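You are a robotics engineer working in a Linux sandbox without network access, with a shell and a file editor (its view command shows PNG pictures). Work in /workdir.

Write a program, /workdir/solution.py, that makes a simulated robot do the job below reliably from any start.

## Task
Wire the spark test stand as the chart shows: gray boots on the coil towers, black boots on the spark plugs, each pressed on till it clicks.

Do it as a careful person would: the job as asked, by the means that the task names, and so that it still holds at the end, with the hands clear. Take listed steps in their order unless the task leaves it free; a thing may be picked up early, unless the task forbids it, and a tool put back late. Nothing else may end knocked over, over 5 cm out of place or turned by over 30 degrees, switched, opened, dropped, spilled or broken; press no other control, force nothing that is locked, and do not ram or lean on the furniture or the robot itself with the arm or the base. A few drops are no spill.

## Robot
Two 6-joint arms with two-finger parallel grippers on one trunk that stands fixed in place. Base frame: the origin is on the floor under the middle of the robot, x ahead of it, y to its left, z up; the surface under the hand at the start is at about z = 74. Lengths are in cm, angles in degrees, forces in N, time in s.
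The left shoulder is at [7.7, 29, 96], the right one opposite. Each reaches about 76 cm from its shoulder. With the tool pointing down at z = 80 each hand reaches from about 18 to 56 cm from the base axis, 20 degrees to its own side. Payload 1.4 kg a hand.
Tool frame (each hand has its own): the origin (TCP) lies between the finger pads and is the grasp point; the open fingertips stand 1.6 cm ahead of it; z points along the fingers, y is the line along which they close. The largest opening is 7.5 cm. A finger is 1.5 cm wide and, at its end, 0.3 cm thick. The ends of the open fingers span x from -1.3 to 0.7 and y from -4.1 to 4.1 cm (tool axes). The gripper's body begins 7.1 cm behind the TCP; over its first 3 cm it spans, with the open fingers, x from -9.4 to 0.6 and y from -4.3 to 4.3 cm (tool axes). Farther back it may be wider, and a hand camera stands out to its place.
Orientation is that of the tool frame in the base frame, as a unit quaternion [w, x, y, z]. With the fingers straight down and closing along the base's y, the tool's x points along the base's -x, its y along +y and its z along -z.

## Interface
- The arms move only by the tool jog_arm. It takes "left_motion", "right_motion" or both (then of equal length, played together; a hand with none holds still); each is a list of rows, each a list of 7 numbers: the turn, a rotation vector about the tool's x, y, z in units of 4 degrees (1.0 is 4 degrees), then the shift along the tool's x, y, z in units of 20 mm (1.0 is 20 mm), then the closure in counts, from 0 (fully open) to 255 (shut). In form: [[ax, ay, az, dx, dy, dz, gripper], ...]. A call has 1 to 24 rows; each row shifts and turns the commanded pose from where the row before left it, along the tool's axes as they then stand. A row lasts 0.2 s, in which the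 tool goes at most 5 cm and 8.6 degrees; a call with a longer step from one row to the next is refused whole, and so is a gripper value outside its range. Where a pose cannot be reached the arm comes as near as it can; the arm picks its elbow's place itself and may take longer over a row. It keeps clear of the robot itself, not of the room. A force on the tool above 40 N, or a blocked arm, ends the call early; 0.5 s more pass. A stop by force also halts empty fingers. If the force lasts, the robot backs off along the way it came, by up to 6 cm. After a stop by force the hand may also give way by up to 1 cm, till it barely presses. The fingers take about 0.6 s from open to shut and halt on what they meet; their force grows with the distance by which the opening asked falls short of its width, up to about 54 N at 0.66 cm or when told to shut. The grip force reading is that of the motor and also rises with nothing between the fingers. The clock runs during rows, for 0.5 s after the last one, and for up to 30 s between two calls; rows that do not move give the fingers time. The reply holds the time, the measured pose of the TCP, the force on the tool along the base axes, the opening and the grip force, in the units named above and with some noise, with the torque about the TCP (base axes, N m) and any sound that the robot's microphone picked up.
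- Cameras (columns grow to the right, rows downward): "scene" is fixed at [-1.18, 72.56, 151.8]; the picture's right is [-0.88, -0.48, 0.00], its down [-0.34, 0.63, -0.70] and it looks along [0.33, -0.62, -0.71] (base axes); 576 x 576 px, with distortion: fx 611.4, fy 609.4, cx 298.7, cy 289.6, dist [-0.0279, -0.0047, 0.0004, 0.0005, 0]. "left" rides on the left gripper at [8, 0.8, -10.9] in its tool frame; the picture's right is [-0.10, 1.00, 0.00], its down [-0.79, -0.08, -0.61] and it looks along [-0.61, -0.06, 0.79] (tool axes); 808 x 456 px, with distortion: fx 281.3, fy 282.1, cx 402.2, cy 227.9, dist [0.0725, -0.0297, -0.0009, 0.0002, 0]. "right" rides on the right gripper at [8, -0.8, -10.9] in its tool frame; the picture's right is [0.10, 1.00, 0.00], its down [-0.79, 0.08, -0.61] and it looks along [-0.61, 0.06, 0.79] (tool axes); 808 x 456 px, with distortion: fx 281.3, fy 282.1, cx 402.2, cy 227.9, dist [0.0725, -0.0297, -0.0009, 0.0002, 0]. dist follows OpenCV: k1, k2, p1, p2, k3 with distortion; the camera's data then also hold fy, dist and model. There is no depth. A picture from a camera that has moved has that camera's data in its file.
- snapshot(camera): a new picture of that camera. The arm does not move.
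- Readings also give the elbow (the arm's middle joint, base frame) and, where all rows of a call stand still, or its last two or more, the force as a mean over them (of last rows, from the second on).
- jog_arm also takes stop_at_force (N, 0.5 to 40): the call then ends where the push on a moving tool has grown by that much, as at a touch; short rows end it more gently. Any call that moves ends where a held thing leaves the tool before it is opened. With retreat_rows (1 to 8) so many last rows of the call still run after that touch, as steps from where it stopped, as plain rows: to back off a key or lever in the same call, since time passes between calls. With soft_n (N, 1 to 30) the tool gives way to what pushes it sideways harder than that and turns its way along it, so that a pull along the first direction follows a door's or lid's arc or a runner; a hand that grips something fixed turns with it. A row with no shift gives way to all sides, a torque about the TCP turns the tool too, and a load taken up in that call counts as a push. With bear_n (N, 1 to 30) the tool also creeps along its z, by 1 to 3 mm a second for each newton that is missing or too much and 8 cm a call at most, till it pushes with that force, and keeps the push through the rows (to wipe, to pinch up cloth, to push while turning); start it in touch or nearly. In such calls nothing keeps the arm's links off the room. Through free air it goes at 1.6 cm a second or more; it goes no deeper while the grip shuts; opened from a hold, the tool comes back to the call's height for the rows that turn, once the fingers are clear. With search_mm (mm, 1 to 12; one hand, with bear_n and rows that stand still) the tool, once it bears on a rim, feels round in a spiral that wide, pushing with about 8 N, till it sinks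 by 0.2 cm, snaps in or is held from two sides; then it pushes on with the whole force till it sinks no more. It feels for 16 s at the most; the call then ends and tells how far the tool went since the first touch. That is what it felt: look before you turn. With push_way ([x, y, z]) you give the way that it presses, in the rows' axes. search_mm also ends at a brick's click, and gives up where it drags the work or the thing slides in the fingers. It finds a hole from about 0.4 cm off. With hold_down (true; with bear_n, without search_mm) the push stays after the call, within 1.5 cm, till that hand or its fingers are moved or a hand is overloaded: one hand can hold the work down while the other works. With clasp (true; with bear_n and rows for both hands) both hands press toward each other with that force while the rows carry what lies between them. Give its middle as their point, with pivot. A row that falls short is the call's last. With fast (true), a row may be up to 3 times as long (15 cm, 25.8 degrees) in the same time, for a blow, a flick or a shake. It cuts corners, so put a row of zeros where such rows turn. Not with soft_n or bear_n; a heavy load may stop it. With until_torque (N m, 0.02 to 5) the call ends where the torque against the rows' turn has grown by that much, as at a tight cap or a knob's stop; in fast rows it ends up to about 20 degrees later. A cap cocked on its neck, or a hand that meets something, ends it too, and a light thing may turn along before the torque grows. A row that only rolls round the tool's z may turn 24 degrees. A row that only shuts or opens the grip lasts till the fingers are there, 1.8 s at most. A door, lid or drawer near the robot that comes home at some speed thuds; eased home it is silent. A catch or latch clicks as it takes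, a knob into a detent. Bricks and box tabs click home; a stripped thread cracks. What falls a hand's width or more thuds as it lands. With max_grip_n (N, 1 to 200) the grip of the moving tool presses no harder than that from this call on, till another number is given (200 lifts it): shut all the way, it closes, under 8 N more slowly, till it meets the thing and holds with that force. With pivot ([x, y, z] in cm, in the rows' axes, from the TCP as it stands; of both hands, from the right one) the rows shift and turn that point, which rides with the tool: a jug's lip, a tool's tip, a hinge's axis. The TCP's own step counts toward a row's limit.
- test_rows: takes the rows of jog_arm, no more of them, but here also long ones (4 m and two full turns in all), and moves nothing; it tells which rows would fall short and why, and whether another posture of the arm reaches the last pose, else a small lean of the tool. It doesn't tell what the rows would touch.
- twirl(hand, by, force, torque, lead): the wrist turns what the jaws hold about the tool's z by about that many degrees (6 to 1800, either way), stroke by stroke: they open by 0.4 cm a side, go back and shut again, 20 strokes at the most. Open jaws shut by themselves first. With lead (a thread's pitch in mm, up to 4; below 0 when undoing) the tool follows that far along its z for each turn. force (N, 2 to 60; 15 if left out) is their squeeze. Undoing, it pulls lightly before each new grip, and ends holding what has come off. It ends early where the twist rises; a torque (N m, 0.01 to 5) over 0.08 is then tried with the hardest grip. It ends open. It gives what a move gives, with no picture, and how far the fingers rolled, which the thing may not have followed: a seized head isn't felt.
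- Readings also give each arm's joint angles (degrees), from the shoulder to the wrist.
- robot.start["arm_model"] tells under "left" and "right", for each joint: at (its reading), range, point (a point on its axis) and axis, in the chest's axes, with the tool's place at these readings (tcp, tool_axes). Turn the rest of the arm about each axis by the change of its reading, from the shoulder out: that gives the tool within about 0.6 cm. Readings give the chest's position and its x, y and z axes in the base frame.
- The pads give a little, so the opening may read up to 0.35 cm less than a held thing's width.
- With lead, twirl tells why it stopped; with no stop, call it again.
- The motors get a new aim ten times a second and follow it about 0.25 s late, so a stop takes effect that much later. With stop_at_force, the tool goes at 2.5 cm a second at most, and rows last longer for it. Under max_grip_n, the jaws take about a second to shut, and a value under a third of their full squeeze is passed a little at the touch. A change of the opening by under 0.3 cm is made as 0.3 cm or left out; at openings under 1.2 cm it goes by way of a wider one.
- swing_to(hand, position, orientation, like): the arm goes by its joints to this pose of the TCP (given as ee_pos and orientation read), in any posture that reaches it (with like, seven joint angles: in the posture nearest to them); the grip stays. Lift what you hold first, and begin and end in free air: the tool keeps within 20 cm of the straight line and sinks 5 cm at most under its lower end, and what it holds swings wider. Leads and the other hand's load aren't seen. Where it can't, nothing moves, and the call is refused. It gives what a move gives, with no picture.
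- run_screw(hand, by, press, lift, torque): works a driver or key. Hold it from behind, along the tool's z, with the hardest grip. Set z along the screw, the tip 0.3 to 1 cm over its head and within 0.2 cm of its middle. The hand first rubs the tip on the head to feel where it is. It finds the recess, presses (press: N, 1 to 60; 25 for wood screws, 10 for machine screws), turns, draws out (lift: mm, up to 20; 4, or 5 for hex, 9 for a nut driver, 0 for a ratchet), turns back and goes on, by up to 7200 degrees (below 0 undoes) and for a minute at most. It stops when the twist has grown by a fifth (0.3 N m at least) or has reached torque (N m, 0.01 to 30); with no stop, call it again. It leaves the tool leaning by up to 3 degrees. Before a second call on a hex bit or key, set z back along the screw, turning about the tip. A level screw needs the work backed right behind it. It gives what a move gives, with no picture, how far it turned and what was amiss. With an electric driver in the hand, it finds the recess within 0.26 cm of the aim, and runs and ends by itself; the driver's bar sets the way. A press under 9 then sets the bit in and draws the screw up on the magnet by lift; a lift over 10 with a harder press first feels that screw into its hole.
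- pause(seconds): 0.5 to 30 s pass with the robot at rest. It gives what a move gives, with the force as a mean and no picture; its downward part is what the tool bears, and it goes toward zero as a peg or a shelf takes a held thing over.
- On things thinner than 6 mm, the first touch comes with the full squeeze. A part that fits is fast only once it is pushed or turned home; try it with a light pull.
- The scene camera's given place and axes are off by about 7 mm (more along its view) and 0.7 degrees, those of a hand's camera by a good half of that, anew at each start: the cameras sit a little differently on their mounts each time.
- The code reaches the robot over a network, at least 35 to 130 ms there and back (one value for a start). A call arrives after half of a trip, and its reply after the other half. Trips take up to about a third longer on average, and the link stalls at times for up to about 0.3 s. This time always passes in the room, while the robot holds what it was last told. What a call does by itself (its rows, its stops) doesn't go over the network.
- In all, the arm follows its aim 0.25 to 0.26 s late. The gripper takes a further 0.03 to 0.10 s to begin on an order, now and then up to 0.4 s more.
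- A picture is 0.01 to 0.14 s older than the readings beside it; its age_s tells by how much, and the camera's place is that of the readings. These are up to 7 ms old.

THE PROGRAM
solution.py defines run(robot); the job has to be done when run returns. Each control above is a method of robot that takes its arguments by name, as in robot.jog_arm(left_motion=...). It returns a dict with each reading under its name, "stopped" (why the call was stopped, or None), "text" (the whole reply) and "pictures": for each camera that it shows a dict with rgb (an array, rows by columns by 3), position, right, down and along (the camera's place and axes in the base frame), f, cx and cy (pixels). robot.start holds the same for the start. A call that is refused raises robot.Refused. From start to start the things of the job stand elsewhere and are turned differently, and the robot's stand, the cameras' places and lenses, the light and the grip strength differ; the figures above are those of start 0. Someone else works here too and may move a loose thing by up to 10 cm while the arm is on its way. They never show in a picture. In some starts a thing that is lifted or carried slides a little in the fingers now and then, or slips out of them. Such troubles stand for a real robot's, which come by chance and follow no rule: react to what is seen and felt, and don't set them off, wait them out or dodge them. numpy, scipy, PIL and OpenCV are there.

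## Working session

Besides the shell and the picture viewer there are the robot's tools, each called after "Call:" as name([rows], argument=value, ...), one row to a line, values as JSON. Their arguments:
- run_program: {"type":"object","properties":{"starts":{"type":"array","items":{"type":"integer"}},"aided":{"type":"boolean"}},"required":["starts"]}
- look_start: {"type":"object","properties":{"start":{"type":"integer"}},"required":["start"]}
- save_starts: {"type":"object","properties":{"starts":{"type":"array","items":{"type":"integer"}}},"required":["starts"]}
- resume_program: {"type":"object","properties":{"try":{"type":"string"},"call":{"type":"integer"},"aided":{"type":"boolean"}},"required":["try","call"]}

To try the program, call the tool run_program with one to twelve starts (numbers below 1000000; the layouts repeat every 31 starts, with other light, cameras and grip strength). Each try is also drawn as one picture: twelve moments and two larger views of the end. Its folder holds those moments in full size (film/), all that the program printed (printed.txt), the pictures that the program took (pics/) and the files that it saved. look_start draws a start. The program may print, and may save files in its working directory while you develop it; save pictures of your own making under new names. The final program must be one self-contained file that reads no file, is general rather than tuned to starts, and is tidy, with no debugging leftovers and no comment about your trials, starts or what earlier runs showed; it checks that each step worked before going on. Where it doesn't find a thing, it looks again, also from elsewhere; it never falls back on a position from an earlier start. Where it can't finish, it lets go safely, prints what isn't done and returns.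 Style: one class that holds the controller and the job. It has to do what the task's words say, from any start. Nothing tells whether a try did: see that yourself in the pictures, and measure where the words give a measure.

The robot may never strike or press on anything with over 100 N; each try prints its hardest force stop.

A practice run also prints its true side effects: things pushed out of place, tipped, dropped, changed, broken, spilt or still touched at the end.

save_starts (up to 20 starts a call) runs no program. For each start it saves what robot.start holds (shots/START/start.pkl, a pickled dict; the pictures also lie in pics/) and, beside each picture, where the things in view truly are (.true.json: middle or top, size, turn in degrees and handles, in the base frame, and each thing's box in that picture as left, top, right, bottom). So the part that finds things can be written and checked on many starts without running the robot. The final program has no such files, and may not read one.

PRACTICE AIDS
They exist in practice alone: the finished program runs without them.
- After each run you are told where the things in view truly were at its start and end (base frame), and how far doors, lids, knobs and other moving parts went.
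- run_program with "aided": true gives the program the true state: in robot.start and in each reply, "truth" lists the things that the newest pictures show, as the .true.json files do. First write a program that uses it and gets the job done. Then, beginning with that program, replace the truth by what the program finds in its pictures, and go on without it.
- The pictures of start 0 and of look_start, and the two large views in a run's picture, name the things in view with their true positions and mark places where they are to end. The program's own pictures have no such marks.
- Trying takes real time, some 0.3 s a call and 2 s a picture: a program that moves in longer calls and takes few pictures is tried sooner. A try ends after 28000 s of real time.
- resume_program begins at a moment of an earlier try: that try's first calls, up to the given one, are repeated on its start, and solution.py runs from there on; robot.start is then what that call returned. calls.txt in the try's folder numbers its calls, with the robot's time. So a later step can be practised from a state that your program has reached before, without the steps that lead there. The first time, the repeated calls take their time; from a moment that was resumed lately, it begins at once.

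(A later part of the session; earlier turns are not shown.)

Call:
run_program(starts=[0,1,3,12,27,5,16,9])

```text
start 0: the program ran to its end; ended at 164 s after 72 calls; force stops 0; side effects: ht lead a on the floor; ht lead b on the floor; picture: runs/022_start0/film.png
truly, at the start (base frame, cm): red ignition lead middle [35.6, 47.1, 74.8]; gray boot middle [29.0, 37.8, 75.0], turned 159.0 degrees; black boot middle [41.0, 36.8, 75.0], turned -153.0 degrees; red ignition lead middle [23.7, -25.0, 74.5]; gray boot middle [28.2, -15.9, 75.0], turned -18.0 degrees; black boot middle [31.8, -18.2, 74.9], turned 16.0 degrees; red ignition lead middle [33.8, 34.5, 74.5]; gray boot middle [29.6, 25.3, 75.0], turned 8.0 degrees; black boot middle [33.9, 23.9, 74.9], turned 2.0 degrees; red ignition lead middle [34.1, -30.3, 74.8]; gray boot middle [34.5, -20.2, 75.1], turned -85.0 degrees; black boot middle [30.1, -20.6, 76.1], turned -91.0 degrees; red ignition lead middle [42.6, 41.7, 74.5]; gray boot middle [45.4, 32.1, 75.1], turned 102.0 degrees; black boot middle [49.4, 33.7, 74.9], turned -158.0 degrees; red ignition lead middle [44.9, -23.4, 74.5]
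truly, at the end (base frame, cm): red ignition lead middle [23.8, -25.1, 74.5]; gray boot middle [28.2, -15.9, 75.0], turned -17.0 degrees; black boot middle [32.1, -18.5, 74.9], turned -35.0 degrees; red ignition lead middle [33.8, 34.5, 74.5]; gray boot middle [29.6, 25.3, 75.0], turned 15.0 degrees; black boot middle [33.9, 23.9, 74.9], turned 5.0 degrees; red ignition lead middle [36.2, -26.8, 74.9]; gray boot middle [39.4, -17.7, 75.0], turned 169.0 degrees; black boot middle [41.7, -18.3, 74.9], turned 165.0 degrees; red ignition lead middle [42.6, 41.8, 74.5]; black boot middle [49.4, 33.7, 74.9], turned -153.0 degrees; red ignition lead middle [44.9, -23.4, 74.5]; gray boot middle [46.6, -13.3, 75.0], turned 10.0 degrees; black boot middle [50.9, -14.7, 74.9], turned 56.0 degrees; red ignition lead middle [54.2, 31.9, 74.5]; black boot middle [59.3, 22.8, 74.9], turned 77.0 degrees
op 1 t 164.1 real 275 {}

start 1: the program ran to its end; ended at 173 s after 76 calls; force stops 0; side effects: none; picture: runs/022_start1/film.png
truly, at the start (base frame, cm): red ignition lead middle [38.1, 23.1, 74.5]; gray boot middle [34.6, 13.7, 75.0], turned 18.0 degrees; black boot middle [38.9, 12.6, 74.9], turned 98.0 degrees; red ignition lead middle [38.6, -36.0, 74.5]; gray boot middle [32.9, -28.1, 75.0], turned 51.0 degrees; black boot middle [36.5, -25.5, 74.9], turned 58.0 degrees; red ignition lead middle [47.1, 30.9, 74.5]; gray boot middle [42.9, 21.7, 75.0], turned 14.0 degrees; black boot middle [47.2, 20.3, 74.9], turned 95.0 degrees; red ignition lead middle [46.8, -44.2, 74.5]; gray boot middle [41.9, -35.4, 75.0], turned -168.0 degrees; black boot middle [46.0, -33.7, 74.9], turned 35.0 degrees; red ignition lead middle [63.7, 14.8, 75.0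]; gray boot middle [58.9, 6.7, 75.1], turned 1.0 degrees; black boot middle [62.6, 4.2, 74.9], turned 17.0 degrees; red ignition lead middle [59.1, -28.8, 74.5]
truly, at the end (base frame, cm): red ignition lead middle [38.1, 23.1, 74.5]; gray boot middle [34.6, 13.7, 75.0], turned 18.0 degrees; black boot middle [38.9, 12.6, 74.9], turned 98.0 degrees; red ignition lead middle [38.6, -36.1, 74.5]; gray boot middle [32.9, -28.1, 75.1], turned 74.0 degrees; black boot middle [36.5, -25.5, 74.9], turned 65.0 degrees; red ignition lead middle [47.1, 30.9, 74.5]; gray boot middle [42.9, 21.7, 75.0], turned 14.0 degrees; black boot middle [47.2, 20.3, 74.9], turned 95.0 degrees; red ignition lead middle [46.8, -44.2, 74.5]; gray boot middle [41.9, -35.4, 75.0], turned -168.0 degrees; black boot middle [46.0, -33.7, 74.9], turned 35.0 degrees; red ignition lead middle [31.7, 43.3, 74.6]; gray boot middle [27.4, 35.3, 75.5], turned 117.0 degrees; black boot middle [24.2, 37.0, 74.9], turned 78.0 degrees; red ignition lead middle [31.9, -48.3, 74.8]
op 1 t 172.7 real 257 {}

start 3: the program ran to its end; ended at 158 s after 73 calls; force stops 1, the hardest at 40 N; side effects: none; picture: runs/022_start3/film.png
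truly, at the start (base frame, cm): red ignition lead middle [22.9, 21.6, 74.5]; gray boot middle [18.2, 12.7, 75.0], turned 11.0 degrees; black boot middle [22.3, 11.0, 74.9], turned 163.0 degrees; red ignition lead middle [32.1, -48.2, 74.5]; gray boot middle [24.2, -42.1, 75.0], turned 44.0 degrees; black boot middle [27.5, -38.5, 74.9], turned 55.0 degrees; red ignition lead middle [26.6, 12.2, 74.5]; gray boot middle [24.8, 2.1, 75.1], turned 51.0 degrees; black boot middle [29.3, 2.2, 74.9], turned 136.0 degrees; red ignition lead middle [41.6, -43.1, 74.9]; gray boot middle [36.2, -35.1, 75.0], turned -140.0 degrees; black boot middle [37.8, -33.6, 74.9], turned -144.0 degrees; red ignition lead middle [54.5, 17.3, 74.5]; gray boot middle [49.8, 8.4, 75.0], turned 46.0 degrees; black boot middle [53.9, 6.7, 74.9], turned -10.0 degrees; red ignition lead middle [51.3, -39.2, 74.5]
truly, at the end (base frame, cm): red ignition lead middle [39.1, 26.0, 74.6]; gray boot middle [42.4, 16.7, 75.1], turned -100.0 degrees; black boot middle [39.2, 15.4, 74.9], turned -76.0 degrees; red ignition lead middle [32.1, -48.2, 74.5]; gray boot middle [24.2, -42.1, 75.0], turned 44.0 degrees; black boot middle [27.5, -38.5, 74.9], turned 55.0 degrees; red ignition lead middle [26.9, 12.3, 74.5]; gray boot middle [24.9, 2.3, 75.1], turned 46.0 degrees; black boot middle [29.3, 2.2, 74.9], turned 148.0 degrees; red ignition lead middle [41.5, -43.2, 74.9]; gray boot middle [36.3, -35.1, 75.0], turned -140.0 degrees; black boot middle [38.0, -33.6, 74.9], turned -141.0 degrees; red ignition lead middle [54.5, 17.3, 74.5]; gray boot middle [49.8, 8.4, 75.0], turned 46.0 degrees; black boot middle [53.9, 6.7, 74.9], turned -10.0 degrees; red ignition lead middle [51.3, -39.2, 74.5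]
1 the boot isn't where it was seen
op 1 t 158.1 real 246 {}

start 12: the program ran to its end; ended at 139 s after 61 calls; force stops 0; side effects: none; picture: runs/022_start12/film.png
truly, at the start (base frame, cm): red ignition lead middle [32.8, 26.2, 74.5]; gray boot middle [30.6, 17.9, 75.0], turned -4.0 degrees; black boot middle [32.9, 15.2, 74.9], turned 156.0 degrees; red ignition lead middle [27.6, -29.2, 74.5]; gray boot middle [25.4, -19.4, 75.0], turned 17.0 degrees; black boot middle [29.8, -18.9, 74.9], turned 25.0 degrees; red ignition lead middle [38.4, 38.7, 74.5]; gray boot middle [35.6, 29.0, 75.0], turned 15.0 degrees; black boot middle [40.0, 28.2, 74.9], turned 133.0 degrees; red ignition lead middle [37.2, -35.2, 74.5]; gray boot middle [36.7, -25.1, 75.0], turned 8.0 degrees; black boot middle [41.1, -25.3, 74.9], turned 16.0 degrees; red ignition lead middle [64.4, 25.4, 74.8]; gray boot middle [57.0, 18.8, 75.0], turned 142.0 degrees; black boot middle [58.6, 16.9, 74.9], turned 129.0 degrees; red ignition lead middle [51.8, -28.7, 74.5]
truly, at the end (base frame, cm): red ignition lead middle [32.8, 26.2, 74.5]; gray boot middle [30.6, 17.9, 75.0], turned -4.0 degrees; black boot middle [32.9, 15.2, 74.9], turned 156.0 degrees; red ignition lead middle [27.6, -29.2, 74.5]; gray boot middle [25.4, -19.4, 75.0], turned 17.0 degrees; black boot middle [29.8, -18.9, 74.9], turned 25.0 degrees; red ignition lead middle [38.4, 38.7, 74.5]; gray boot middle [35.6, 29.0, 75.0], turned 15.0 degrees; black boot middle [40.0, 28.2, 74.9], turned 133.0 degrees; red ignition lead middle [37.2, -35.2, 74.5]; gray boot middle [36.7, -25.1, 75.0], turned 8.0 degrees; black boot middle [41.1, -25.3, 74.9], turned 16.0 degrees; red ignition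 lead middle [64.4, 25.4, 74.8]; gray boot middle [57.0, 18.8, 75.0], turned 142.0 degrees; black boot middle [58.6, 16.9, 74.9], turned 129.0 degrees; red ignition lead middle [51.1, -28.9, 74.5]
0 the hand can't get at the lead
op 1 t 138.9 real 215 {}

start 27: the program ran to its end; ended at 184 s after 80 calls; force stops 1, the hardest at 40 N; side effects: none; picture: runs/022_start27/film.png
truly, at the start (base frame, cm): red ignition lead middle [21.8, 24.8, 74.5]; gray boot middle [23.7, 14.9, 75.0], turned -168.0 degrees; black boot middle [28.0, 16.2, 74.9], turned -158.0 degrees; red ignition lead middle [26.8, -38.6, 74.5]; gray boot middle [25.4, -28.6, 75.0], turned 13.0 degrees; black boot middle [29.9, -28.5, 74.9], turned 20.0 degrees; red ignition lead middle [35.8, 30.9, 74.5]; gray boot middle [36.2, 20.8, 75.0], turned 40.0 degrees; black boot middle [40.5, 21.5, 74.9], turned 121.0 degrees; red ignition lead middle [41.5, -39.3, 74.9]; gray boot middle [35.4, -32.2, 75.1], turned 17.0 degrees; black boot middle [36.6, -30.2, 74.9], turned 25.0 degrees; red ignition lead middle [57.5, 25.4, 74.5]; gray boot middle [59.4, 17.3, 75.0], turned 4.0 degrees; black boot middle [63.8, 16.7, 74.9], turned 172.0 degrees; red ignition lead middle [43.9, -39.4, 75.4]
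truly, at the end (base frame, cm): red ignition lead middle [21.8, 24.8, 74.5]; black boot middle [28.0, 16.2, 74.9], turned -158.0 degrees; red ignition lead middle [26.8, -38.6, 74.5]; gray boot middle [25.4, -28.6, 75.0], turned 13.0 degrees; black boot middle [29.9, -28.5, 74.9], turned 20.0 degrees; red ignition lead middle [35.9, 31.0, 74.5]; black boot middle [40.4, 21.4, 74.9], turned 15.0 degrees; red ignition lead middle [56.4, -48.5, 75.3]; gray boot middle [55.5, -38.7, 75.0], turned -2.0 degrees; black boot middle [57.6, -38.5, 75.1], turned -2.0 degrees; red ignition lead middle [57.5, 25.4, 74.5]; gray boot middle [59.4, 17.3, 75.0], turned 6.0 degrees; black boot middle [63.8, 16.7, 74.9], turned 173.0 degrees; red ignition lead middle [56.9, -57.7, 74.9]; gray boot middle [53.7, -48.3, 75.0], turned 7.0 degrees; black boot middle [55.9, -47.4, 75.0], turned -9.0 degrees
op 1 t 183.6 real 272 {}

start 5: the program ran to its end; ended at 173 s after 76 calls; force stops 0; side effects: none; picture: runs/022_start5/film.png
truly, at the start (base frame, cm): red ignition lead middle [32.3, 19.7, 74.7]; gray boot middle [25.6, 11.8, 75.0], turned -20.0 degrees; black boot middle [29.5, 9.8, 74.9], turned -11.0 degrees; red ignition lead middle [33.2, -31.2, 74.5]; gray boot middle [28.3, -22.3, 75.0], turned 34.0 degrees; black boot middle [32.4, -20.6, 74.9], turned 41.0 degrees; red ignition lead middle [34.4, 27.9, 74.5]; gray boot middle [28.1, 20.0, 75.0], turned 0.0 degrees; black boot middle [31.9, 17.6, 74.9], turned 80.0 degrees; red ignition lead middle [41.4, -36.5, 74.5]; gray boot middle [38.1, -27.0, 75.0], turned 24.0 degrees; black boot middle [42.4, -26.0, 74.9], turned 32.0 degrees; red ignition lead middle [59.0, 24.6, 76.1];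 gray boot middle [52.9, 16.8, 75.0], turned -13.0 degrees; black boot middle [57.0, 14.5, 74.9], turned -2.0 degrees; red ignition lead middle [48.4, -35.3, 74.5]
truly, at the end (base frame, cm): red ignition lead middle [32.3, 19.7, 74.7]; gray boot middle [25.6, 11.8, 75.0], turned -20.0 degrees; black boot middle [29.5, 9.8, 74.9], turned -11.0 degrees; red ignition lead middle [33.2, -31.2, 74.5]; gray boot middle [28.3, -22.3, 75.0], turned 34.0 degrees; black boot middle [32.4, -20.6, 74.9], turned 41.0 degrees; red ignition lead middle [34.4, 27.9, 74.5]; gray boot middle [28.1, 20.0, 75.0], turned 0.0 degrees; black boot middle [31.9, 17.6, 74.9], turned 80.0 degrees; red ignition lead middle [41.4, -36.5, 74.5]; gray boot middle [38.1, -27.0, 75.0], turned 22.0 degrees; black boot middle [42.4, -26.0, 74.9], turned 33.0 degrees; red ignition lead middle [23.6, 48.5, 74.7]; gray boot middle [21.3, 38.9, 75.3], turned 147.0 degrees; black boot middle [24.4, 38.3, 75.0], turned 157.0 degrees; red ignition lead middle [47.7, -35.6, 74.5]
op 1 t 173.2 real 266 {}

start 16: the program ran to its end; ended at 162 s after 75 calls; force stops 1, the hardest at 45 N; side effects: none; picture: runs/022_start16/film.png
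truly, at the start (base frame, cm): red ignition lead middle [27.8, 46.6, 74.5]; gray boot middle [21.0, 39.2, 75.1], turned 2.0 degrees; black boot middle [22.8, 37.7, 74.9], turned -41.0 degrees; red ignition lead middle [24.5, -31.1, 74.5]; gray boot middle [23.5, -21.0, 75.1], turned 124.0 degrees; black boot middle [28.0, -21.1, 74.9], turned 74.0 degrees; red ignition lead middle [37.1, 41.6, 74.9]; gray boot middle [37.1, 31.9, 75.0], turned -8.0 degrees; black boot middle [39.3, 31.8, 74.9], turned -4.0 degrees; red ignition lead middle [25.7, -18.5, 75.1]; gray boot middle [22.7, -9.1, 75.1], turned 94.0 degrees; black boot middle [27.1, -8.2, 74.9], turned 156.0 degrees; red ignition lead middle [46.4, 35.0, 74.5]; gray boot middle [47.5, 26.7, 75.0], turned 2.0 degrees; black boot middle [51.9, 25.8, 74.9], turned 154.0 degrees; red ignition lead middle [44.2, -22.9, 74.5]
truly, at the end (base frame, cm): red ignition lead middle [27.8, 46.6, 74.5]; gray boot middle [21.0, 39.2, 75.1], turned 2.0 degrees; black boot middle [22.8, 37.7, 74.9], turned -41.0 degrees; red ignition lead middle [24.4, -31.1, 74.5]; gray boot middle [23.5, -21.0, 75.1], turned 70.0 degrees; black boot middle [27.9, -21.1, 74.9], turned 49.0 degrees; red ignition lead middle [40.1, 56.4, 74.5]; gray boot middle [42.1, 46.2, 75.0], turned 28.0 degrees; black boot middle [48.9, 49.6, 74.9], turned -144.0 degrees; red ignition lead middle [25.7, -18.6, 75.1]; gray boot middle [22.7, -9.1, 75.1], turned 97.0 degrees; black boot middle [27.1, -8.2, 74.9], turned 153.0 degrees; red ignition lead middle [46.4, 35.0, 74.5]; gray boot middle [47.5, 26.7, 75.0], turned 2.0 degrees; black boot middle [51.9, 25.8, 74.9], turned 154.0 degrees; red ignition lead middle [40.4, -37.9, 76.9]
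op 1 t 161.6 real 258 {}

start 9: the program ran to its end; ended at 117 s after 52 calls; force stops 0; side effects: none; picture: runs/022_start9/film.png
truly, at the start (base frame, cm): red ignition lead middle [33.1, 27.9, 74.5]; gray boot middle [35.1, 18.0, 75.0], turned 50.0 degrees; black boot middle [39.3, 19.4, 74.9], turned 130.0 degrees; red ignition lead middle [37.6, -30.6, 76.3]; gray boot middle [35.3, -21.2, 75.1], turned 11.0 degrees; black boot middle [37.1, -20.3, 75.4], turned 2.0 degrees; red ignition lead middle [50.5, 38.9, 74.5]; gray boot middle [47.1, 29.4, 75.0], turned 19.0 degrees; black boot middle [51.4, 28.4, 74.9], turned 100.0 degrees; red ignition lead middle [40.9, -23.0, 74.5]; gray boot middle [38.9, -13.0, 75.0], turned 32.0 degrees; black boot middle [43.3, -12.7, 74.9], turned 32.0 degrees; red ignition lead middle [61.7, 33.3, 74.5]; gray boot middle [60.8, 23.2, 75.0], turned 32.0 degrees; black boot middle [65.3, 23.3, 74.9], turned 117.0 degrees; red ignition lead middle [55.6, -28.8, 74.5]
truly, at the end (base frame, cm): red ignition lead middle [33.1, 27.9, 74.5]; gray boot middle [35.1, 18.0, 75.0], turned 50.0 degrees; black boot middle [39.3, 19.4, 74.9], turned 130.0 degrees; red ignition lead middle [40.0, -30.1, 74.9]; gray boot middle [36.3, -21.0, 75.0], turned 8.0 degrees; black boot middle [38.6, -19.8, 75.8], turned 29.0 degrees; red ignition lead middle [50.5, 38.9, 74.5]; gray boot middle [47.1, 29.4, 75.0], turned 19.0 degrees; black boot middle [51.4, 28.4, 74.9], turned 100.0 degrees; red ignition lead middle [40.9, -23.0, 74.5]; gray boot middle [38.9, -13.0, 75.1], turned 76.0 degrees; black boot middle [43.3, -12.7, 74.9], turned 24.0 degrees; red ignition lead middle [61.7, 33.3, 74.5]; gray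 boot middle [60.8, 23.2, 75.0], turned 32.0 degrees; black boot middle [65.3, 23.3, 74.9], turned 117.0 degrees; red ignition lead middle [55.6, -28.8, 74.5]
op 1 t 117.0 real 192 {}
```

```bash
cd /workdir; wc -l src/*.py; cat src/j_job.py
```

```text
   57 src/a_head.py
  259 src/b_vision.py
   84 src/c_arm.py
   65 src/d_hand.py
   87 src/e_stand.py
  232 src/f_boots.py
  105 src/f_cables.py
   61 src/g_calib.py
  151 src/h_space.py
  667 src/j_job.py
 1768 total


# --------------------------------------------------------------------- job

WIRING = {"A": "3", "B": "2", "C": "1", "D": "6", "E": "4", "F": "7", "G": "8", "H": "5"}

# Each lead with the posts that its boots go to in turn. The towers are filled from the middle out. The hand can't
# get to a tower under a black boot, so some black boots wait on another plug, unclicked. Where the stand is too near
# to take a black boot from before the towers, the gray one first hangs on an outer tower.
MOVES = "D:D3 E:E4 F:F5 G:G6 H:H G:8 F:7 D:6 H:5 C:C3 B:B2 A:A C:1 A:3"
NEAR_MOVES = "D:B5D3 E:G4E F:G5F G:G6 H:H G:8 F:7 D:6 C:B5C B:B2 A:A C:1 A:3 H:5"
HUNG = {"gray": 1.7, "black": 1.9}
PARKED = np.radians([-58, 5, 92, 80, 90, 0])
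STAND_OFF = 1.3  # how far before a post a boot is brought to its height
ABOVE_ALL = 14.5
HANGING = 24.0  # held this high by one boot, a lead hangs clear of the table
AWKWARD, BLOCKED = 1.2, 5.0  # costs of a plan: from here on it is avoided, and from there on never tried
SIDE_VIEWS = ((-4, 25, -90), (16, 25, -90), (14, 39, -90), (-4, 39, -90))  # x, y and heading, on the left
WIDER_VIEWS = ((-8, 6, 0), (-10, 22, -60), (-8, 48, -70), (10, 50, -70), (26, 34, -70))
TRIM_LIMIT = np.radians([1, 1, 1.2, 3.5, 3.5, 3.5])


class SparkStandWirer:
    """Wires the stand lead by lead. All poses are in the stand's frame; a step that fails raises RuntimeError."""

    def __init__(self, robot):
        self.robot, self.reply = robot, robot.start
        self.model, self.fixed = stand_model(), stand_balls()
        self.errors, self.covariance, self.sightings = ERROR_MEAN.copy(), np.diag(ERROR_SPREAD ** 2), []
        self.aim = {hand: self.reading(hand) for hand in HANDS}
        self.nominal = {hand: inverse(self.aim[hand]) @ view_of(robot.start["pictures"][hand]).pose for hand in HANDS}
        self.mount = dict(self.nominal)
        self.offset = {hand: np.zeros(6) for hand in HANDS}  # true joint angles less read ones, as last seen
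        self.trim = {hand: np.zeros(6) for hand in HANDS}  # commanded joint angles less those reached
        self.counts = dict.fromkeys(HANDS, 0)
        self.adrift = set()  # hands whose commanded pose is known only roughly, since they were stopped
        self.hand = "left"
        self.held = None  # the boot in the fingers, in the tool's frame
        self.places, self.depths = {}, {}  # the post that each (lead, kind) is on; how deep on each post
        self.loose, self.cables = [], np.zeros((0, 4))  # boots and bits of cable on the table, as last seen
        self.lying, self.spurned = [], []  # the leads that were left on the table; where picks have failed
        self.trail = []  # the way that the held boot has come
        self.clicked = False

    # ---- arm control

    def reading(self, hand):
        axes = Rotation.from_quat(np.roll(self.reply[hand + "_orientation"], -1)).as_matrix()
        return frame(axes, self.reply[hand + "_ee_pos"])

    def gap(self):
        return self.reply[self.hand + "_finger_gap"]

    def joints(self):
        return joints_for(self.hand, self.reading(self.hand))[0]

    def joints_at(self, pose):
        return joints_for(self.hand, stand_pose(self.errors) @ pose, self.offset[self.hand])[0]

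    def pose_at(self, joints):
        return inverse(stand_pose(self.errors)) @ chain(self.hand, joints + self.offset[self.hand])[0]

    def tool(self):
        return self.pose_at(self.joints())

    def jog(self, rows, **options):
        """Play rows of turns and shifts; returns whether they ran through."""
        hand = self.hand
        for first in range(0, len(rows), 24):
            motion = [[*map(float, row), self.counts[hand]] for row in rows[first:first + 24]]
            self.reply = self.robot.jog_arm(**{hand + "_motion": motion}, **options)
            self.clicked |= "snap" in self.reply["text"]
            if self.reply["stopped"] or "out of reach" in self.reply["text"]:
                self.aim[hand], self.trim[hand] = self.reading(hand), np.zeros(6)
                self.adrift.add(hand)
                return False
        return True

    def anchor(self):
        """Give the commanded pose outright, so that it is known exactly again."""
        hand, aim = self.hand, self.aim[self.hand]
        with suppress(self.robot.Refused):
            self.reply = self.robot.swing_to(
                hand=hand, position=aim[:3, 3].tolist(), like=self.reply[hand + "_joint angles"],
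                orientation=np.roll(Rotation.from_matrix(aim[:3, :3]).as_quat(), 1).tolist())
            self.adrift.remove(hand)

    def drive(self, stops, stride=1.5, still=1):
        """Command the arm through these joint angles."""
        hand, rows = self.hand, []
        for joints in joint_path(hand, [joints_for(hand, self.aim[hand])[0], *stops], stride):
            pose = chain(hand, np.clip(joints, *LIMITS.T))[0]
            rows.append(step_of(inverse(self.aim[hand]) @ pose) / np.repeat([np.radians(4), 2], 3))
            self.aim[hand] = pose
        return self.jog(rows + [np.zeros(6)] * still)

    def reach(self, goal, tolerance=0.15, tries=3):
        """Bring the tool to a pose nearby, making up for the joints' sag and friction."""
        target, trim = self.joints_at(goal), self.trim
        for _ in range(tries):
            if not self.drive([target + trim[self.hand]]):
                return False
            miss = step_of(inverse(goal) @ self.tool())
            if np.linalg.norm(miss[3:]) < tolerance and np.linalg.norm(miss[:3]) < 0.03:
                break
            trim[self.hand] = np.clip(trim[self.hand] + 0.8 * (target - self.joints()), -TRIM_LIMIT, TRIM_LIMIT)
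        return np.linalg.norm(miss[3:]) < 0.6

    def raised(self, pose, height):
        """Joint angles for a pose lifted by so much, and drawn toward the shoulder if the reach needs it."""
        hand, based = self.hand, stand_pose(self.errors) @ frame(origin=height * Z) @ pose
        inward = unit((BASE * [1, HANDS[hand], 1] - based[:3, 3]) * [1, 1, 0])
        pulls = np.r_[0:25, -1:-12:-1] * (height > 0)
        joints, room = joints_for(hand, frame(origin=np.outer(pulls, inward)) @ based, self.offset[hand])
        return np.clip(joints[(np.minimum(room, 0.12) - 0.002 * abs(pulls)).argmax()], *(LIMITS + [0.05, -0.05]).T)

    def travel(self, goal, floor=ABOVE_ALL):
        """Go to a pose by the lowest clear way that keeps the tool above a floor."""
        hand = self.hand
        self.offset[hand] = joint_errors(self.errors, hand).copy()
        ends, balls, routes = (self.tool(), goal), self.obstacles(), []
        for rise in (0, 3, 6, 10, 15):
            stops = [self.raised(end, max(floor - end[2, 3], 0) + rise) for end in ends]
            poses = np.array([self.pose_at(joints) for joints in joint_path(hand, stops, 2.5)])
            low = np.maximum(floor - 1 - poses[:, 2, 3], 0)
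            routes.append(((self.strain(hand, poses, self.gap(), balls, 1.5) + low).max() + 0.03 * rise, stops))
        self.follow([*min(routes, key=lambda route: route[0])[1], self.joints_at(goal)])
        if hand in self.adrift and not self.held:
            self.anchor()

    def follow(self, stops):
        """Go through these joint angles in free air."""
        self.trail += [self.joints(), *stops]
        self.trim[self.hand] *= 0.3
        if not self.drive([joints + self.trim[self.hand] for joints in stops], 2.5 if self.held else 4.5):
            raise RuntimeError("the arm was stopped on its way")

    def use(self, hand):
        """Work with this hand; the other one is parked first."""
        if hand != self.hand:
            self.park()
            self.hand = hand

    def park(self):
        self.travel(self.pose_at(PARKED))

    def open_to(self, gap):
        counts = round(255 * (1 - gap / 7.5))
        if counts != self.counts[self.hand]:
            self.counts[self.hand] = counts
            self.jog([np.zeros(6)])

    # ---- seeing

    def picture(self):
        return view_of(self.robot.snapshot(camera=self.hand)["pictures"][self.hand])

    def look(self, view=None, gap=None, place=True):
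        """A picture from the hand, placed on the stand; this also refines what is known of the arm's errors."""
        hand, view, mount = self.hand, view or self.picture(), self.mount[self.hand]
        joints = joints_for(hand, view.pose @ inverse(self.nominal[hand]))[0]
        view.pose = mount
        view.hidden = grown(hand_mask(view, gap or self.gap()), 1)
        in_hand = covered(view, [boot_hull(self.held)] if self.held else [])
        view.pose = expected = self.pose_at(joints) @ mount
        if not place:
            return view
        boots = covered(view, [boot_hull(boot) for boot in self.mounted()])
        jacobian = camera_pose(self.errors, hand, joints, mount)[1]
        information = register(view, self.model, grown(view.hidden | view.red | in_hand | boots, 3), expected,
                               jacobian @ self.covariance @ jacobian.T + UNMODELLED,
                               widely=sum(seen.hand == hand for seen in self.sightings) < 6)
        if information is not None:
            self.sightings = [seen for seen in self.sightings[-70:]
                              if seen.hand != hand or np.abs(seen.joints - joints).max() > 0.08]
            self.sightings.append(SimpleNamespace(
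                hand=hand, joints=joints, mount=mount, pose=view.pose,
                weight=information @ np.linalg.inv(4 * np.eye(6) + UNMODELLED @ information)))
            self.errors, self.covariance = calibrate(self.errors, self.sightings)
            self.offset[hand] = joints_for(hand, stand_pose(self.errors) @ view.pose @ inverse(mount))[0] - joints
        return view

    def find_the_stand(self):
        """Find the stand roughly, from the hand that sees it best."""
        for attempt in range(4):
            found = []
            for self.hand in HANDS:
                if attempt:
                    self.drive([np.radians([30 - 12 * attempt, 12, 85, 95 - 12 * attempt, 90, 20 * attempt - 30])], 4.5)
                view = self.picture() if attempt else view_of(self.robot.start["pictures"][self.hand])
                pose, view.pose = view.pose, self.nominal[self.hand]
                blocked, view.pose = grown(hand_mask(view, self.gap()), 6) | view.red, pose
                found.append((*find_stand(view, self.model, blocked), self.hand))
            found.sort(key=lambda result: -result[1])
            stand, match, _ = found[0]
            if match > 0.65:
                self.errors[12:] = *stand[:3, 3], turn_of(stand[:3, :3])[2]
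                self.covariance[12:, 12:] = np.diag([1, 1, 0.01, 0.003])
                return [hand for *_, hand in found]
        raise RuntimeError("the stand wasn't found")

    def calibrate_hands(self):
        """Find each camera on its hand and each hand on the stand."""
        hands = self.find_the_stand()
        for self.hand in hands:
            first, gap = self.picture(), self.gap()
            self.travel(self.viewpoint([2, 21 * HANDS[self.hand], 0], -20 * HANDS[self.hand], 30), 22)
            self.open_to(OPENING["gray"])
            shots = [(first, gap), (self.picture(), self.gap())]
            self.mount[self.hand] = find_mount([(copy(view), gap) for view, gap in shots], self.nominal[self.hand])[0]
            for view, gap in shots:
                self.look(view, gap)
            self.park()

    def viewpoint(self, target, heading, distance):
        """A tool pose from which the hand's camera has a target well in view, looking about along a heading."""
        swing, pitch, lean, extra = np.array(list(itertools.product(
            range(-60, 61, 15), range(-10, 41, 10), (0, 15, -15), (-4, 0, 4)))).T
        axes = attitude(heading + swing, pitch, lean)
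        eye = self.mount[self.hand][:3, 3] + (distance + extra)[:, None] * unit([-0.33, 0, 1])
        poses = frame(axes, target - (axes @ eye[:, :, None])[..., 0])
        dislike = (swing / 60) ** 2 + ((pitch - 5) / 50) ** 2 + (lean / 40) ** 2 + (extra / 10) ** 2
        return poses[(self.strain(self.hand, poses, 3.5, self.obstacles(), 2.5) * 3 + dislike).argmin()]

    def survey(self, spots):
        """Look at each (place, heading, distance) and note the loose boots; returns the views."""
        views, boots = [], []
        for place, heading, distance in spots:
            self.travel(self.viewpoint(place, heading, distance))
            view = self.look(place=abs(place[1]) < 35)
            view.hidden |= grown(covered(view, [boot_hull(boot) for boot in self.mounted()]), 4)
            views.append(view)
            boots += loose_boots(view, distance + 14)
        self.loose = distinct([triangulated(boot, views) for boot in distinct(boots)])
        self.cables = np.zeros((0, 4))
        return views

    def mounted(self, but=None):
        return [boot_on(post, depth) for post, depth in self.depths.items() if post != but]

    # ---- planning

    def obstacles(self, but=None):
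        """Balls for the stand and the boots on it, less one post and its boot."""
        balls = self.fixed
        if but:
            balls = balls[(np.linalg.norm(balls[:, 1:3] - tip_of(but)[1:], axis=1) > 0.01)]
        return np.vstack([balls] + [boot_balls(boot) for boot in self.mounted(but)])

    def strain(self, hand, poses, gap, balls, margin=0.6):
        """How near each tool pose comes to the arm's limits or to a collision: 0 is well clear, 2 or more touches."""
        shape, poses = poses.shape[:-2], poses.reshape(-1, 4, 4)
        based = stand_pose(self.errors) @ poses
        joints, room = joints_for(hand, based, joint_errors(self.errors, hand))
        misread = inverse(based[room.argmax()]) @ chain(hand, joints[room.argmax()])[0]
        corners = hand_corners(based, hand, gap)
        platform = np.minimum(platform_clearance(corners), platform_clearance(hand_corners(based @ misread, hand, gap)))
        heights = corners[..., 2] - TABLE
        return 2 * (shortfall(room, 0.14) + shortfall(platform - 0.1, margin)
                    + shortfall(ball_clearance(poses, gap, balls), margin)
                    + shortfall(heights.min(axis=1), margin / 2) + shortfall(heights[:, :8].min(axis=1), 3)).reshape(shape)

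    def post_strain(self, hand, post, grips):
        """For each lean and grip: the strain of putting a boot on a post, or taking it off."""
        kind, balls = kind_of(post), self.obstacles(post)
        width = 2 * PROFILE[kind][-1, 1] - 0.1
        on, off = (boot_on(post, d).pose @ ROLLS[:, None] @ grips for d in (SEATED[kind] + 0.2, -STAND_OFF))
        return np.maximum.reduce([self.strain(hand, on, OPENING[kind], balls), self.strain(hand, on, width, balls),
< truncated lines 281-372 >
...ef see_on(self, post):
        """The boot that hangs or sits on a post, as it shows from here."""
        boot = fit_boot(self.look(), boot_on(post, self.depths[post], (4, 5, 0.35, 0.3, 0.2)))
        mouth = along(boot, length_of(boot.kind)) - tip_of(post)
        if boot.merit < 0.15 or np.linalg.norm(mouth[1:]) > 0.7:
            self.forget(post)
            raise RuntimeError(f"the boot has come off {post}")
        self.depths[post] = mouth[0]
        return boot

    def forget(self, post):
        self.places = {boot: place for boot, place in self.places.items() if place != post}
        del self.depths[post]

    # ---- handling boots

    def approach(self, boot, source, post):
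        """Open the hand above a boot, on the table or on a source post, so that it can go on to another post."""
        plan = self.plan(boot, source, post)
        if plan.cost > BLOCKED:
            raise RuntimeError("the hand can't get at the boot")
        self.use(plan.hand)
        self.open_to(OPENING[boot.kind])
        rolled = levelled(boot) @ plan.roll
        self.travel(lifted(rolled @ plan.grip, rolled, 5))
        return plan

    def grip(self, boot):
        before = carried(inverse(self.tool()), boot)
        self.open_to(0)
        if not 0.8 < self.gap() < 2.3:
            raise RuntimeError("the fingers missed the boot")
        self.held, self.trail = gripped(before), [self.joints()]

    def pick_up(self, boot, post):
        """Take a boot from the table, finding it anew on the way down."""
        self.spurned.append(along(boot, 2.0))
        plan = self.approach(boot, None, post)
        propped = along(boot, 2.0)[2] > PROFILE[boot.kind][-1, 1] + 0.45
        for height in (2.2, 0, None):
            view = self.look()
            boot = fit_boot(view, loosened(boot, 3, 0.2) if propped else on_table(view, boot, 0.3))
            if boot.merit < 0.5 or height and not shade_fits(view, boot, 0.1):
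                raise RuntimeError("the boot isn't where it was seen")
            if height:
                self.cables = cable_balls(view, boot)
                plan = self.plan(boot, None, post, [self.hand])
                if plan.cost > BLOCKED:
                    raise RuntimeError("the hand can't get at the boot")
            if height is not None:
                rolled = levelled(boot) @ plan.roll
                self.reach(off_table(lifted(rolled @ plan.grip, rolled, height), self.gap(), 0.15))
        self.grip(boot)
        self.follow([self.joints_at(lifted(self.tool(), rolled, 4))])
        self.spurned.pop()

    def pinch(self, lead, plan):
        """Take a lead by its cable; returns the tool's pose relative to the lead."""
        if plan.cost > BLOCKED:
            raise RuntimeError("the hand can't get at the lead")
        self.spurned.append(plan.cable[2])
        self.open_to(OPENING["cable"])
        self.travel(frame(origin=4 * Z) @ plan.pose)
        view, shifts = self.look(), np.outer(np.arange(-1.5, 1.51, 0.1), unit(plan.pose[:3, 1] * [1, 1, 0]))
        misfit = np.nan_to_num(off_cable(view, plan.cable + shifts[:, None]), nan=0.5) @ [0.1, 0.25, 0.3, 0.25, 0.1]
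        best = (misfit + 0.1 * (shifts ** 2).sum(axis=1)).argmin()
        if misfit[best] > 0.4:
            raise RuntimeError("the cable isn't where it was seen")
        goal = frame(origin=shifts[best]) @ plan.pose
        self.reach(frame(origin=0.8 * Z) @ goal, 0.2)
        self.drive([self.joints_at(frame(origin=-0.6 * Z) @ goal) + self.trim[self.hand]])
        self.open_to(0)
        if not 0.12 < self.gap() < 0.85:
            raise RuntimeError("the fingers missed the cable")
        grip = inverse(lie_of(lead)) @ self.tool()
        self.held, self.trail = carried(inverse(self.tool()), next(iter(lead.boots.values()))), [self.joints()]
        self.follow([self.joints_at(frame(origin=4 * Z) @ self.tool())])
        self.spurned.pop()
        return grip

    def pull_off(self, source, post):
        """Take the boot off a post."""
        plan = self.approach(boot_on(source, self.depths[source]), source, post)
        self.reach(levelled(self.see_on(source)) @ plan.roll @ plan.grip)
        self.grip(self.see_on(source))
        if self.slide(source, boot_on(source, 0).pose @ plan.roll, -0.7, 38) > 0:
            self.held = None
            raise RuntimeError("the boot wouldn't come off")
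        self.forget(source)
        self.trail = [self.joints()]

    def check_held(self):
        """Look, and see how the boot lies in the fingers now."""
        view = self.look()
        view.pose = self.mount[self.hand]
        seen = self.gap() > 0.7 and fit_held(view, self.held, self.gap())
        if not seen:
            raise RuntimeError("the boot has slipped")
        self.held = seen

    def grip_now(self):
        return inverse(levelled(self.held) @ frame(about(0, np.pi)))

    def mouth(self, post):
        """Where the held boot's mouth is from a post's tip."""
        return apply(self.tool(), along(self.held, length_of(self.held.kind))) - tip_of(post)

    def slide(self, post, rolled, depth, most):
        """Push or pull the held boot along a post to a depth, with a force that grows while it sticks."""
        hand, force, at = self.hand, 1.0, self.mouth(post)[0]
        way = np.sign(depth - at)
        self.clicked = False
        while way * (depth - at) > 0 and force < (most if at > 0.45 or way < 0 else 9) and not (self.clicked and way > 0):
            goal = frame(origin=(at + 0.35 * way) * X) @ rolled @ self.grip_now()
            target = self.joints_at(goal)
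            point = apply(stand_pose(self.errors), tip_of(post))
            push = yielding(hand, target, point, way * force * stand_pose(self.errors)[:3, 0])
            if not self.drive([target + self.trim[hand] + push]):
                break
            gained = way * (self.mouth(post)[0] - at)
            at += way * gained
            force = max(force + (max(1.6, 0.2 * force) if gained < 0.2 else min(4 * (0.4 - gained), 0.8)), 0)
            level = frame(origin=(way * gained - 0.35 * way) * X) @ goal
            self.trim[hand] = np.clip(self.trim[hand] + 0.4 * (self.joints_at(level) - self.joints()),
                                      -TRIM_LIMIT, TRIM_LIMIT)
        self.drive([self.joints()])
        return self.mouth(post)[0]

    def way_in(self, post):
        """Tool poses that bring a hanging lead down before a tower, slewed so that it passes the robot's platform."""
        side, room, y = side_of(post), self.errors[12] - PLATFORM[1, 0], tip_of(post)[1]
        slew, y = np.arccos(min((room - 6.5) / 16.5, 1)), y + side * np.interp(room, [15, 18], [12, 4])
        return [boot_pose([-6, *place], -side * angle) @ self.grip_now() for angle, *place in (
            (max(slew, 1.0), 26 * side, HANGING), (slew, y, HANGING), (slew, y, 9))]

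    def lay_down(self, side, grip, drift, roll=0.0):
        """Lay the held lead on a free spot. The hand, rolled so far, comes down along a drift (ahead, to the left)."""
        spots = np.array(list(itertools.product(range(-9, 16, 2), side * np.arange(22, 39, 4), -side * np.radians([90, 70, 110, 45]))))
        poses = boot_pose(np.c_[spots[:, :2], np.full(len(spots), 2.5 if roll else 1.6)], spots[:, 2])
        outline = np.array([(x, y * side, 0, 1) for x in range(-16, 6, 2) for y in (-2, 1.5, 5)])
        taken = np.vstack([self.fixed[:, :3]] + [lead.points for lead in self.lying])
        outlines = (outline @ np.swapaxes(poses, 1, 2))[..., :3]
        crowding = [shortfall(apart(points, taken).min(axis=1), 3).mean() + shortfall(points[:, 0].min() + 14, 4)
                    for points in outlines]
        low = poses @ frame(about(0, roll)) @ grip
        high = frame(origin=(HANGING - 3 - grip[2, 3] / 2) * Z - poses[:, :3, :2] @ drift) @ low
        retaken = poses @ frame(attitude(0, 15), [2, 0, 1])
        strain = sum(self.strain(self.hand, ends, 3.2, self.obstacles(), 1.0) for ends in (low, high, retaken))
        best = (strain + 6 * np.array(crowding) + 0.01 * np.hypot(spots[:, 0] + 3, abs(spots[:, 1]) - 26)).argmin()
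        self.travel(high[best], HANGING - 2)
        self.follow([self.joints_at(pose) for pose in (frame(origin=-7 * Z) @ high[best], low[best])])
        self.release()

    def release(self):
        """Open the fingers and draw the hand back."""
        self.held = None
        self.open_to(3.2)
        self.reach(self.tool() @ frame(origin=-2.5 * Z), 1)
        self.reach(frame(origin=3 * Z) @ self.tool(), 1)

    def line_up(self, post, rolled, shift):
        """Bring the held boot's mouth just before a post's tip, so much above it; returns whether it is there."""
        self.reach(frame(origin=-STAND_OFF * X) @ rolled @ self.grip_now(), 0.3, 2)
        for _ in range(3):
            self.reach(frame(origin=-0.6 * X) @ rolled @ self.grip_now(), 0.1, 4)
            self.check_held()
            miss = np.linalg.norm(self.mouth(post)[1:] - [0, shift])
            if miss < 0.17:
                break
        return miss < 0.35

    def put(self, post, home):
        """Carry the held boot to a post and press it on: till it clicks, or only so far that it hangs there."""
        kind = self.held.kind
        roll = ROLLS[self.post_strain(self.hand, post, self.grip_now()[None]).argmin()]
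        rolled = boot_on(post, 0).pose @ roll
        before = frame(origin=-STAND_OFF * X) @ rolled @ self.grip_now()
        if kind == "black":
            self.travel(lifted(before, rolled, 3))
        else:
            self.travel(before, 0)
        self.check_held()
        for shift in (0, 0.2, -0.2, 0.4, -0.4):
            shifted = frame(origin=shift * Z) @ rolled
            if not self.line_up(post, shifted, shift):
                self.trim[self.hand] *= 0
                continue
            reached = self.slide(post, shifted, 3.2 if home else HUNG[kind], 38 if home else 17)
            if self.clicked or (not home and reached > 0.8):
                self.depths[post] = SEATED[kind] if self.clicked else reached
                break
            self.slide(post, shifted, -0.5, 25)
        else:
            raise RuntimeError("the boot wouldn't go on")
        self.held = None
        self.open_to(OPENING[kind])
        self.reach(lifted(self.tool(), rolled, 5), 1)

    # ---- the job

    def fetch(self, post):
        """Bring a loose lead before a tower. One that lies awkwardly or upside down is first laid down anew."""
        side = side_of(post)
        for patience in (4, 3, 2, 1, 0):
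            lead = self.find_lead(post)
            upside_down = patience > 1 and "gray" in lead.boots and wing_of(lead) != side
            if not upside_down and self.bother(lead, post) < AWKWARD + 2 * (patience < 2):
                self.pick_up(lead.boots["gray"], post)
                first, *rest = self.way_in(post)
                self.travel(first, HANGING)
                return self.follow([self.joints_at(pose) for pose in rest])
            pinch = self.plan_pinch(lead)
            if self.bother(lead, None) > pinch.cost + (AWKWARD if upside_down else 0.4):
                self.lay_down(side, self.pinch(lead, pinch), (-8, 0))
            else:
                self.pick_up(lead.boots["gray"], None)
                self.lay_down(side, self.grip_now(), (0, -9 * side if upside_down else -2 * side), 1.05 * side * upside_down)
        raise RuntimeError("no lead could be laid ready")

    def move(self, lead, post):
        """Bring one of a lead's boots to a post."""
        kind, source = kind_of(post), self.places.get((lead, kind_of(post)))
        if source:
            self.pull_off(source, post)
        elif kind == "black":
            self.pick_up(self.find_black(lead), post)
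        elif (lead, "black") in self.places:
            raise RuntimeError("the gray boot has come off")
        else:
            self.fetch(post)
        try:
            self.put(post, post in (lead, WIRING[lead]))
        except RuntimeError:
            if source and self.gap() > 0.7:
                self.put(source, False)
                self.places[lead, kind] = source
            raise
        self.places[lead, kind] = post
        self.see_on(post)

    def take_off(self, lead):
        """Lay a lead that is on the stand by one boot only back on the table."""
        posts = [post for (name, _), post in self.places.items() if name == lead]
        if len(posts) == 1:
            self.pull_off(posts[0], None)
            self.follow([self.joints_at(pose) for pose in self.way_in(posts[0])[::-1]])
            self.lay_down(side_of(lead), self.grip_now(), (0, -2 * side_of(lead)))

    def let_go(self):
        """Put what the hand holds back where it came from, and lift the hand clear."""
        if self.held and self.gap() > 0.12:
            self.drive([joints + self.trim[self.hand] for joints in self.trail[::-1]], 2.5)
        self.release()

    def attempt(self, tries, step, *arguments):
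        """Try a step so many times at most; returns whether it worked."""
        for _ in range(tries):
            try:
                step(*arguments)
                return True
            except (RuntimeError, self.robot.Refused) as trouble:
                self.note(f"{step.__name__} {' to '.join(arguments)}: {trouble}")
                self.let_go()
        return False

    def wire(self, lead, posts):
        """Take a lead's boots to these posts in turn. A fresh lead that gives trouble is begun again."""
        done = 0
        for _ in range(3):
            while done < len(posts) and self.attempt(2, self.move, lead, posts[done]):
                done += 1
            if done == len(posts):
                return
            if done == 1 and posts[0] in TOWERS and self.attempt(2, self.take_off, lead):
                done = 0
        raise RuntimeError(f"lead {lead} couldn't be put on {posts[done]}")

    def inspect(self):
        """Look along the stand; returns how deep each boot is on its post, where that could be seen."""
        best = {}
        for y in (-12, -6, 0, 6, 12):
            self.use("left" if self.errors[13] + y > 0 else "right")
            self.travel(self.viewpoint([1, y, 6], 0, 21), 17)
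            view = self.look()
            for post in self.depths:
                if abs(tip_of(post)[1] - y) < 9:
                    boot = fit_boot(view, boot_on(post, SEATED[kind_of(post)]))
                    best[post] = max(best.get(post, (-9,)), (boot.merit, *(along(boot, length_of(boot.kind)) - tip_of(post))))
        return best

    def note(self, text):
        print(text)

    def work(self):
        while self.todo:
            self.wire(self.todo[0][0], self.todo[0][2:])
            del self.todo[0]
        self.inspect()
        self.park()

    def run(self):
        self.calibrate_hands()
        self.todo = (NEAR_MOVES if self.errors[12] < 33.5 else MOVES).split()
        self.work()


def run(robot):
    SparkStandWirer(robot).run()
```

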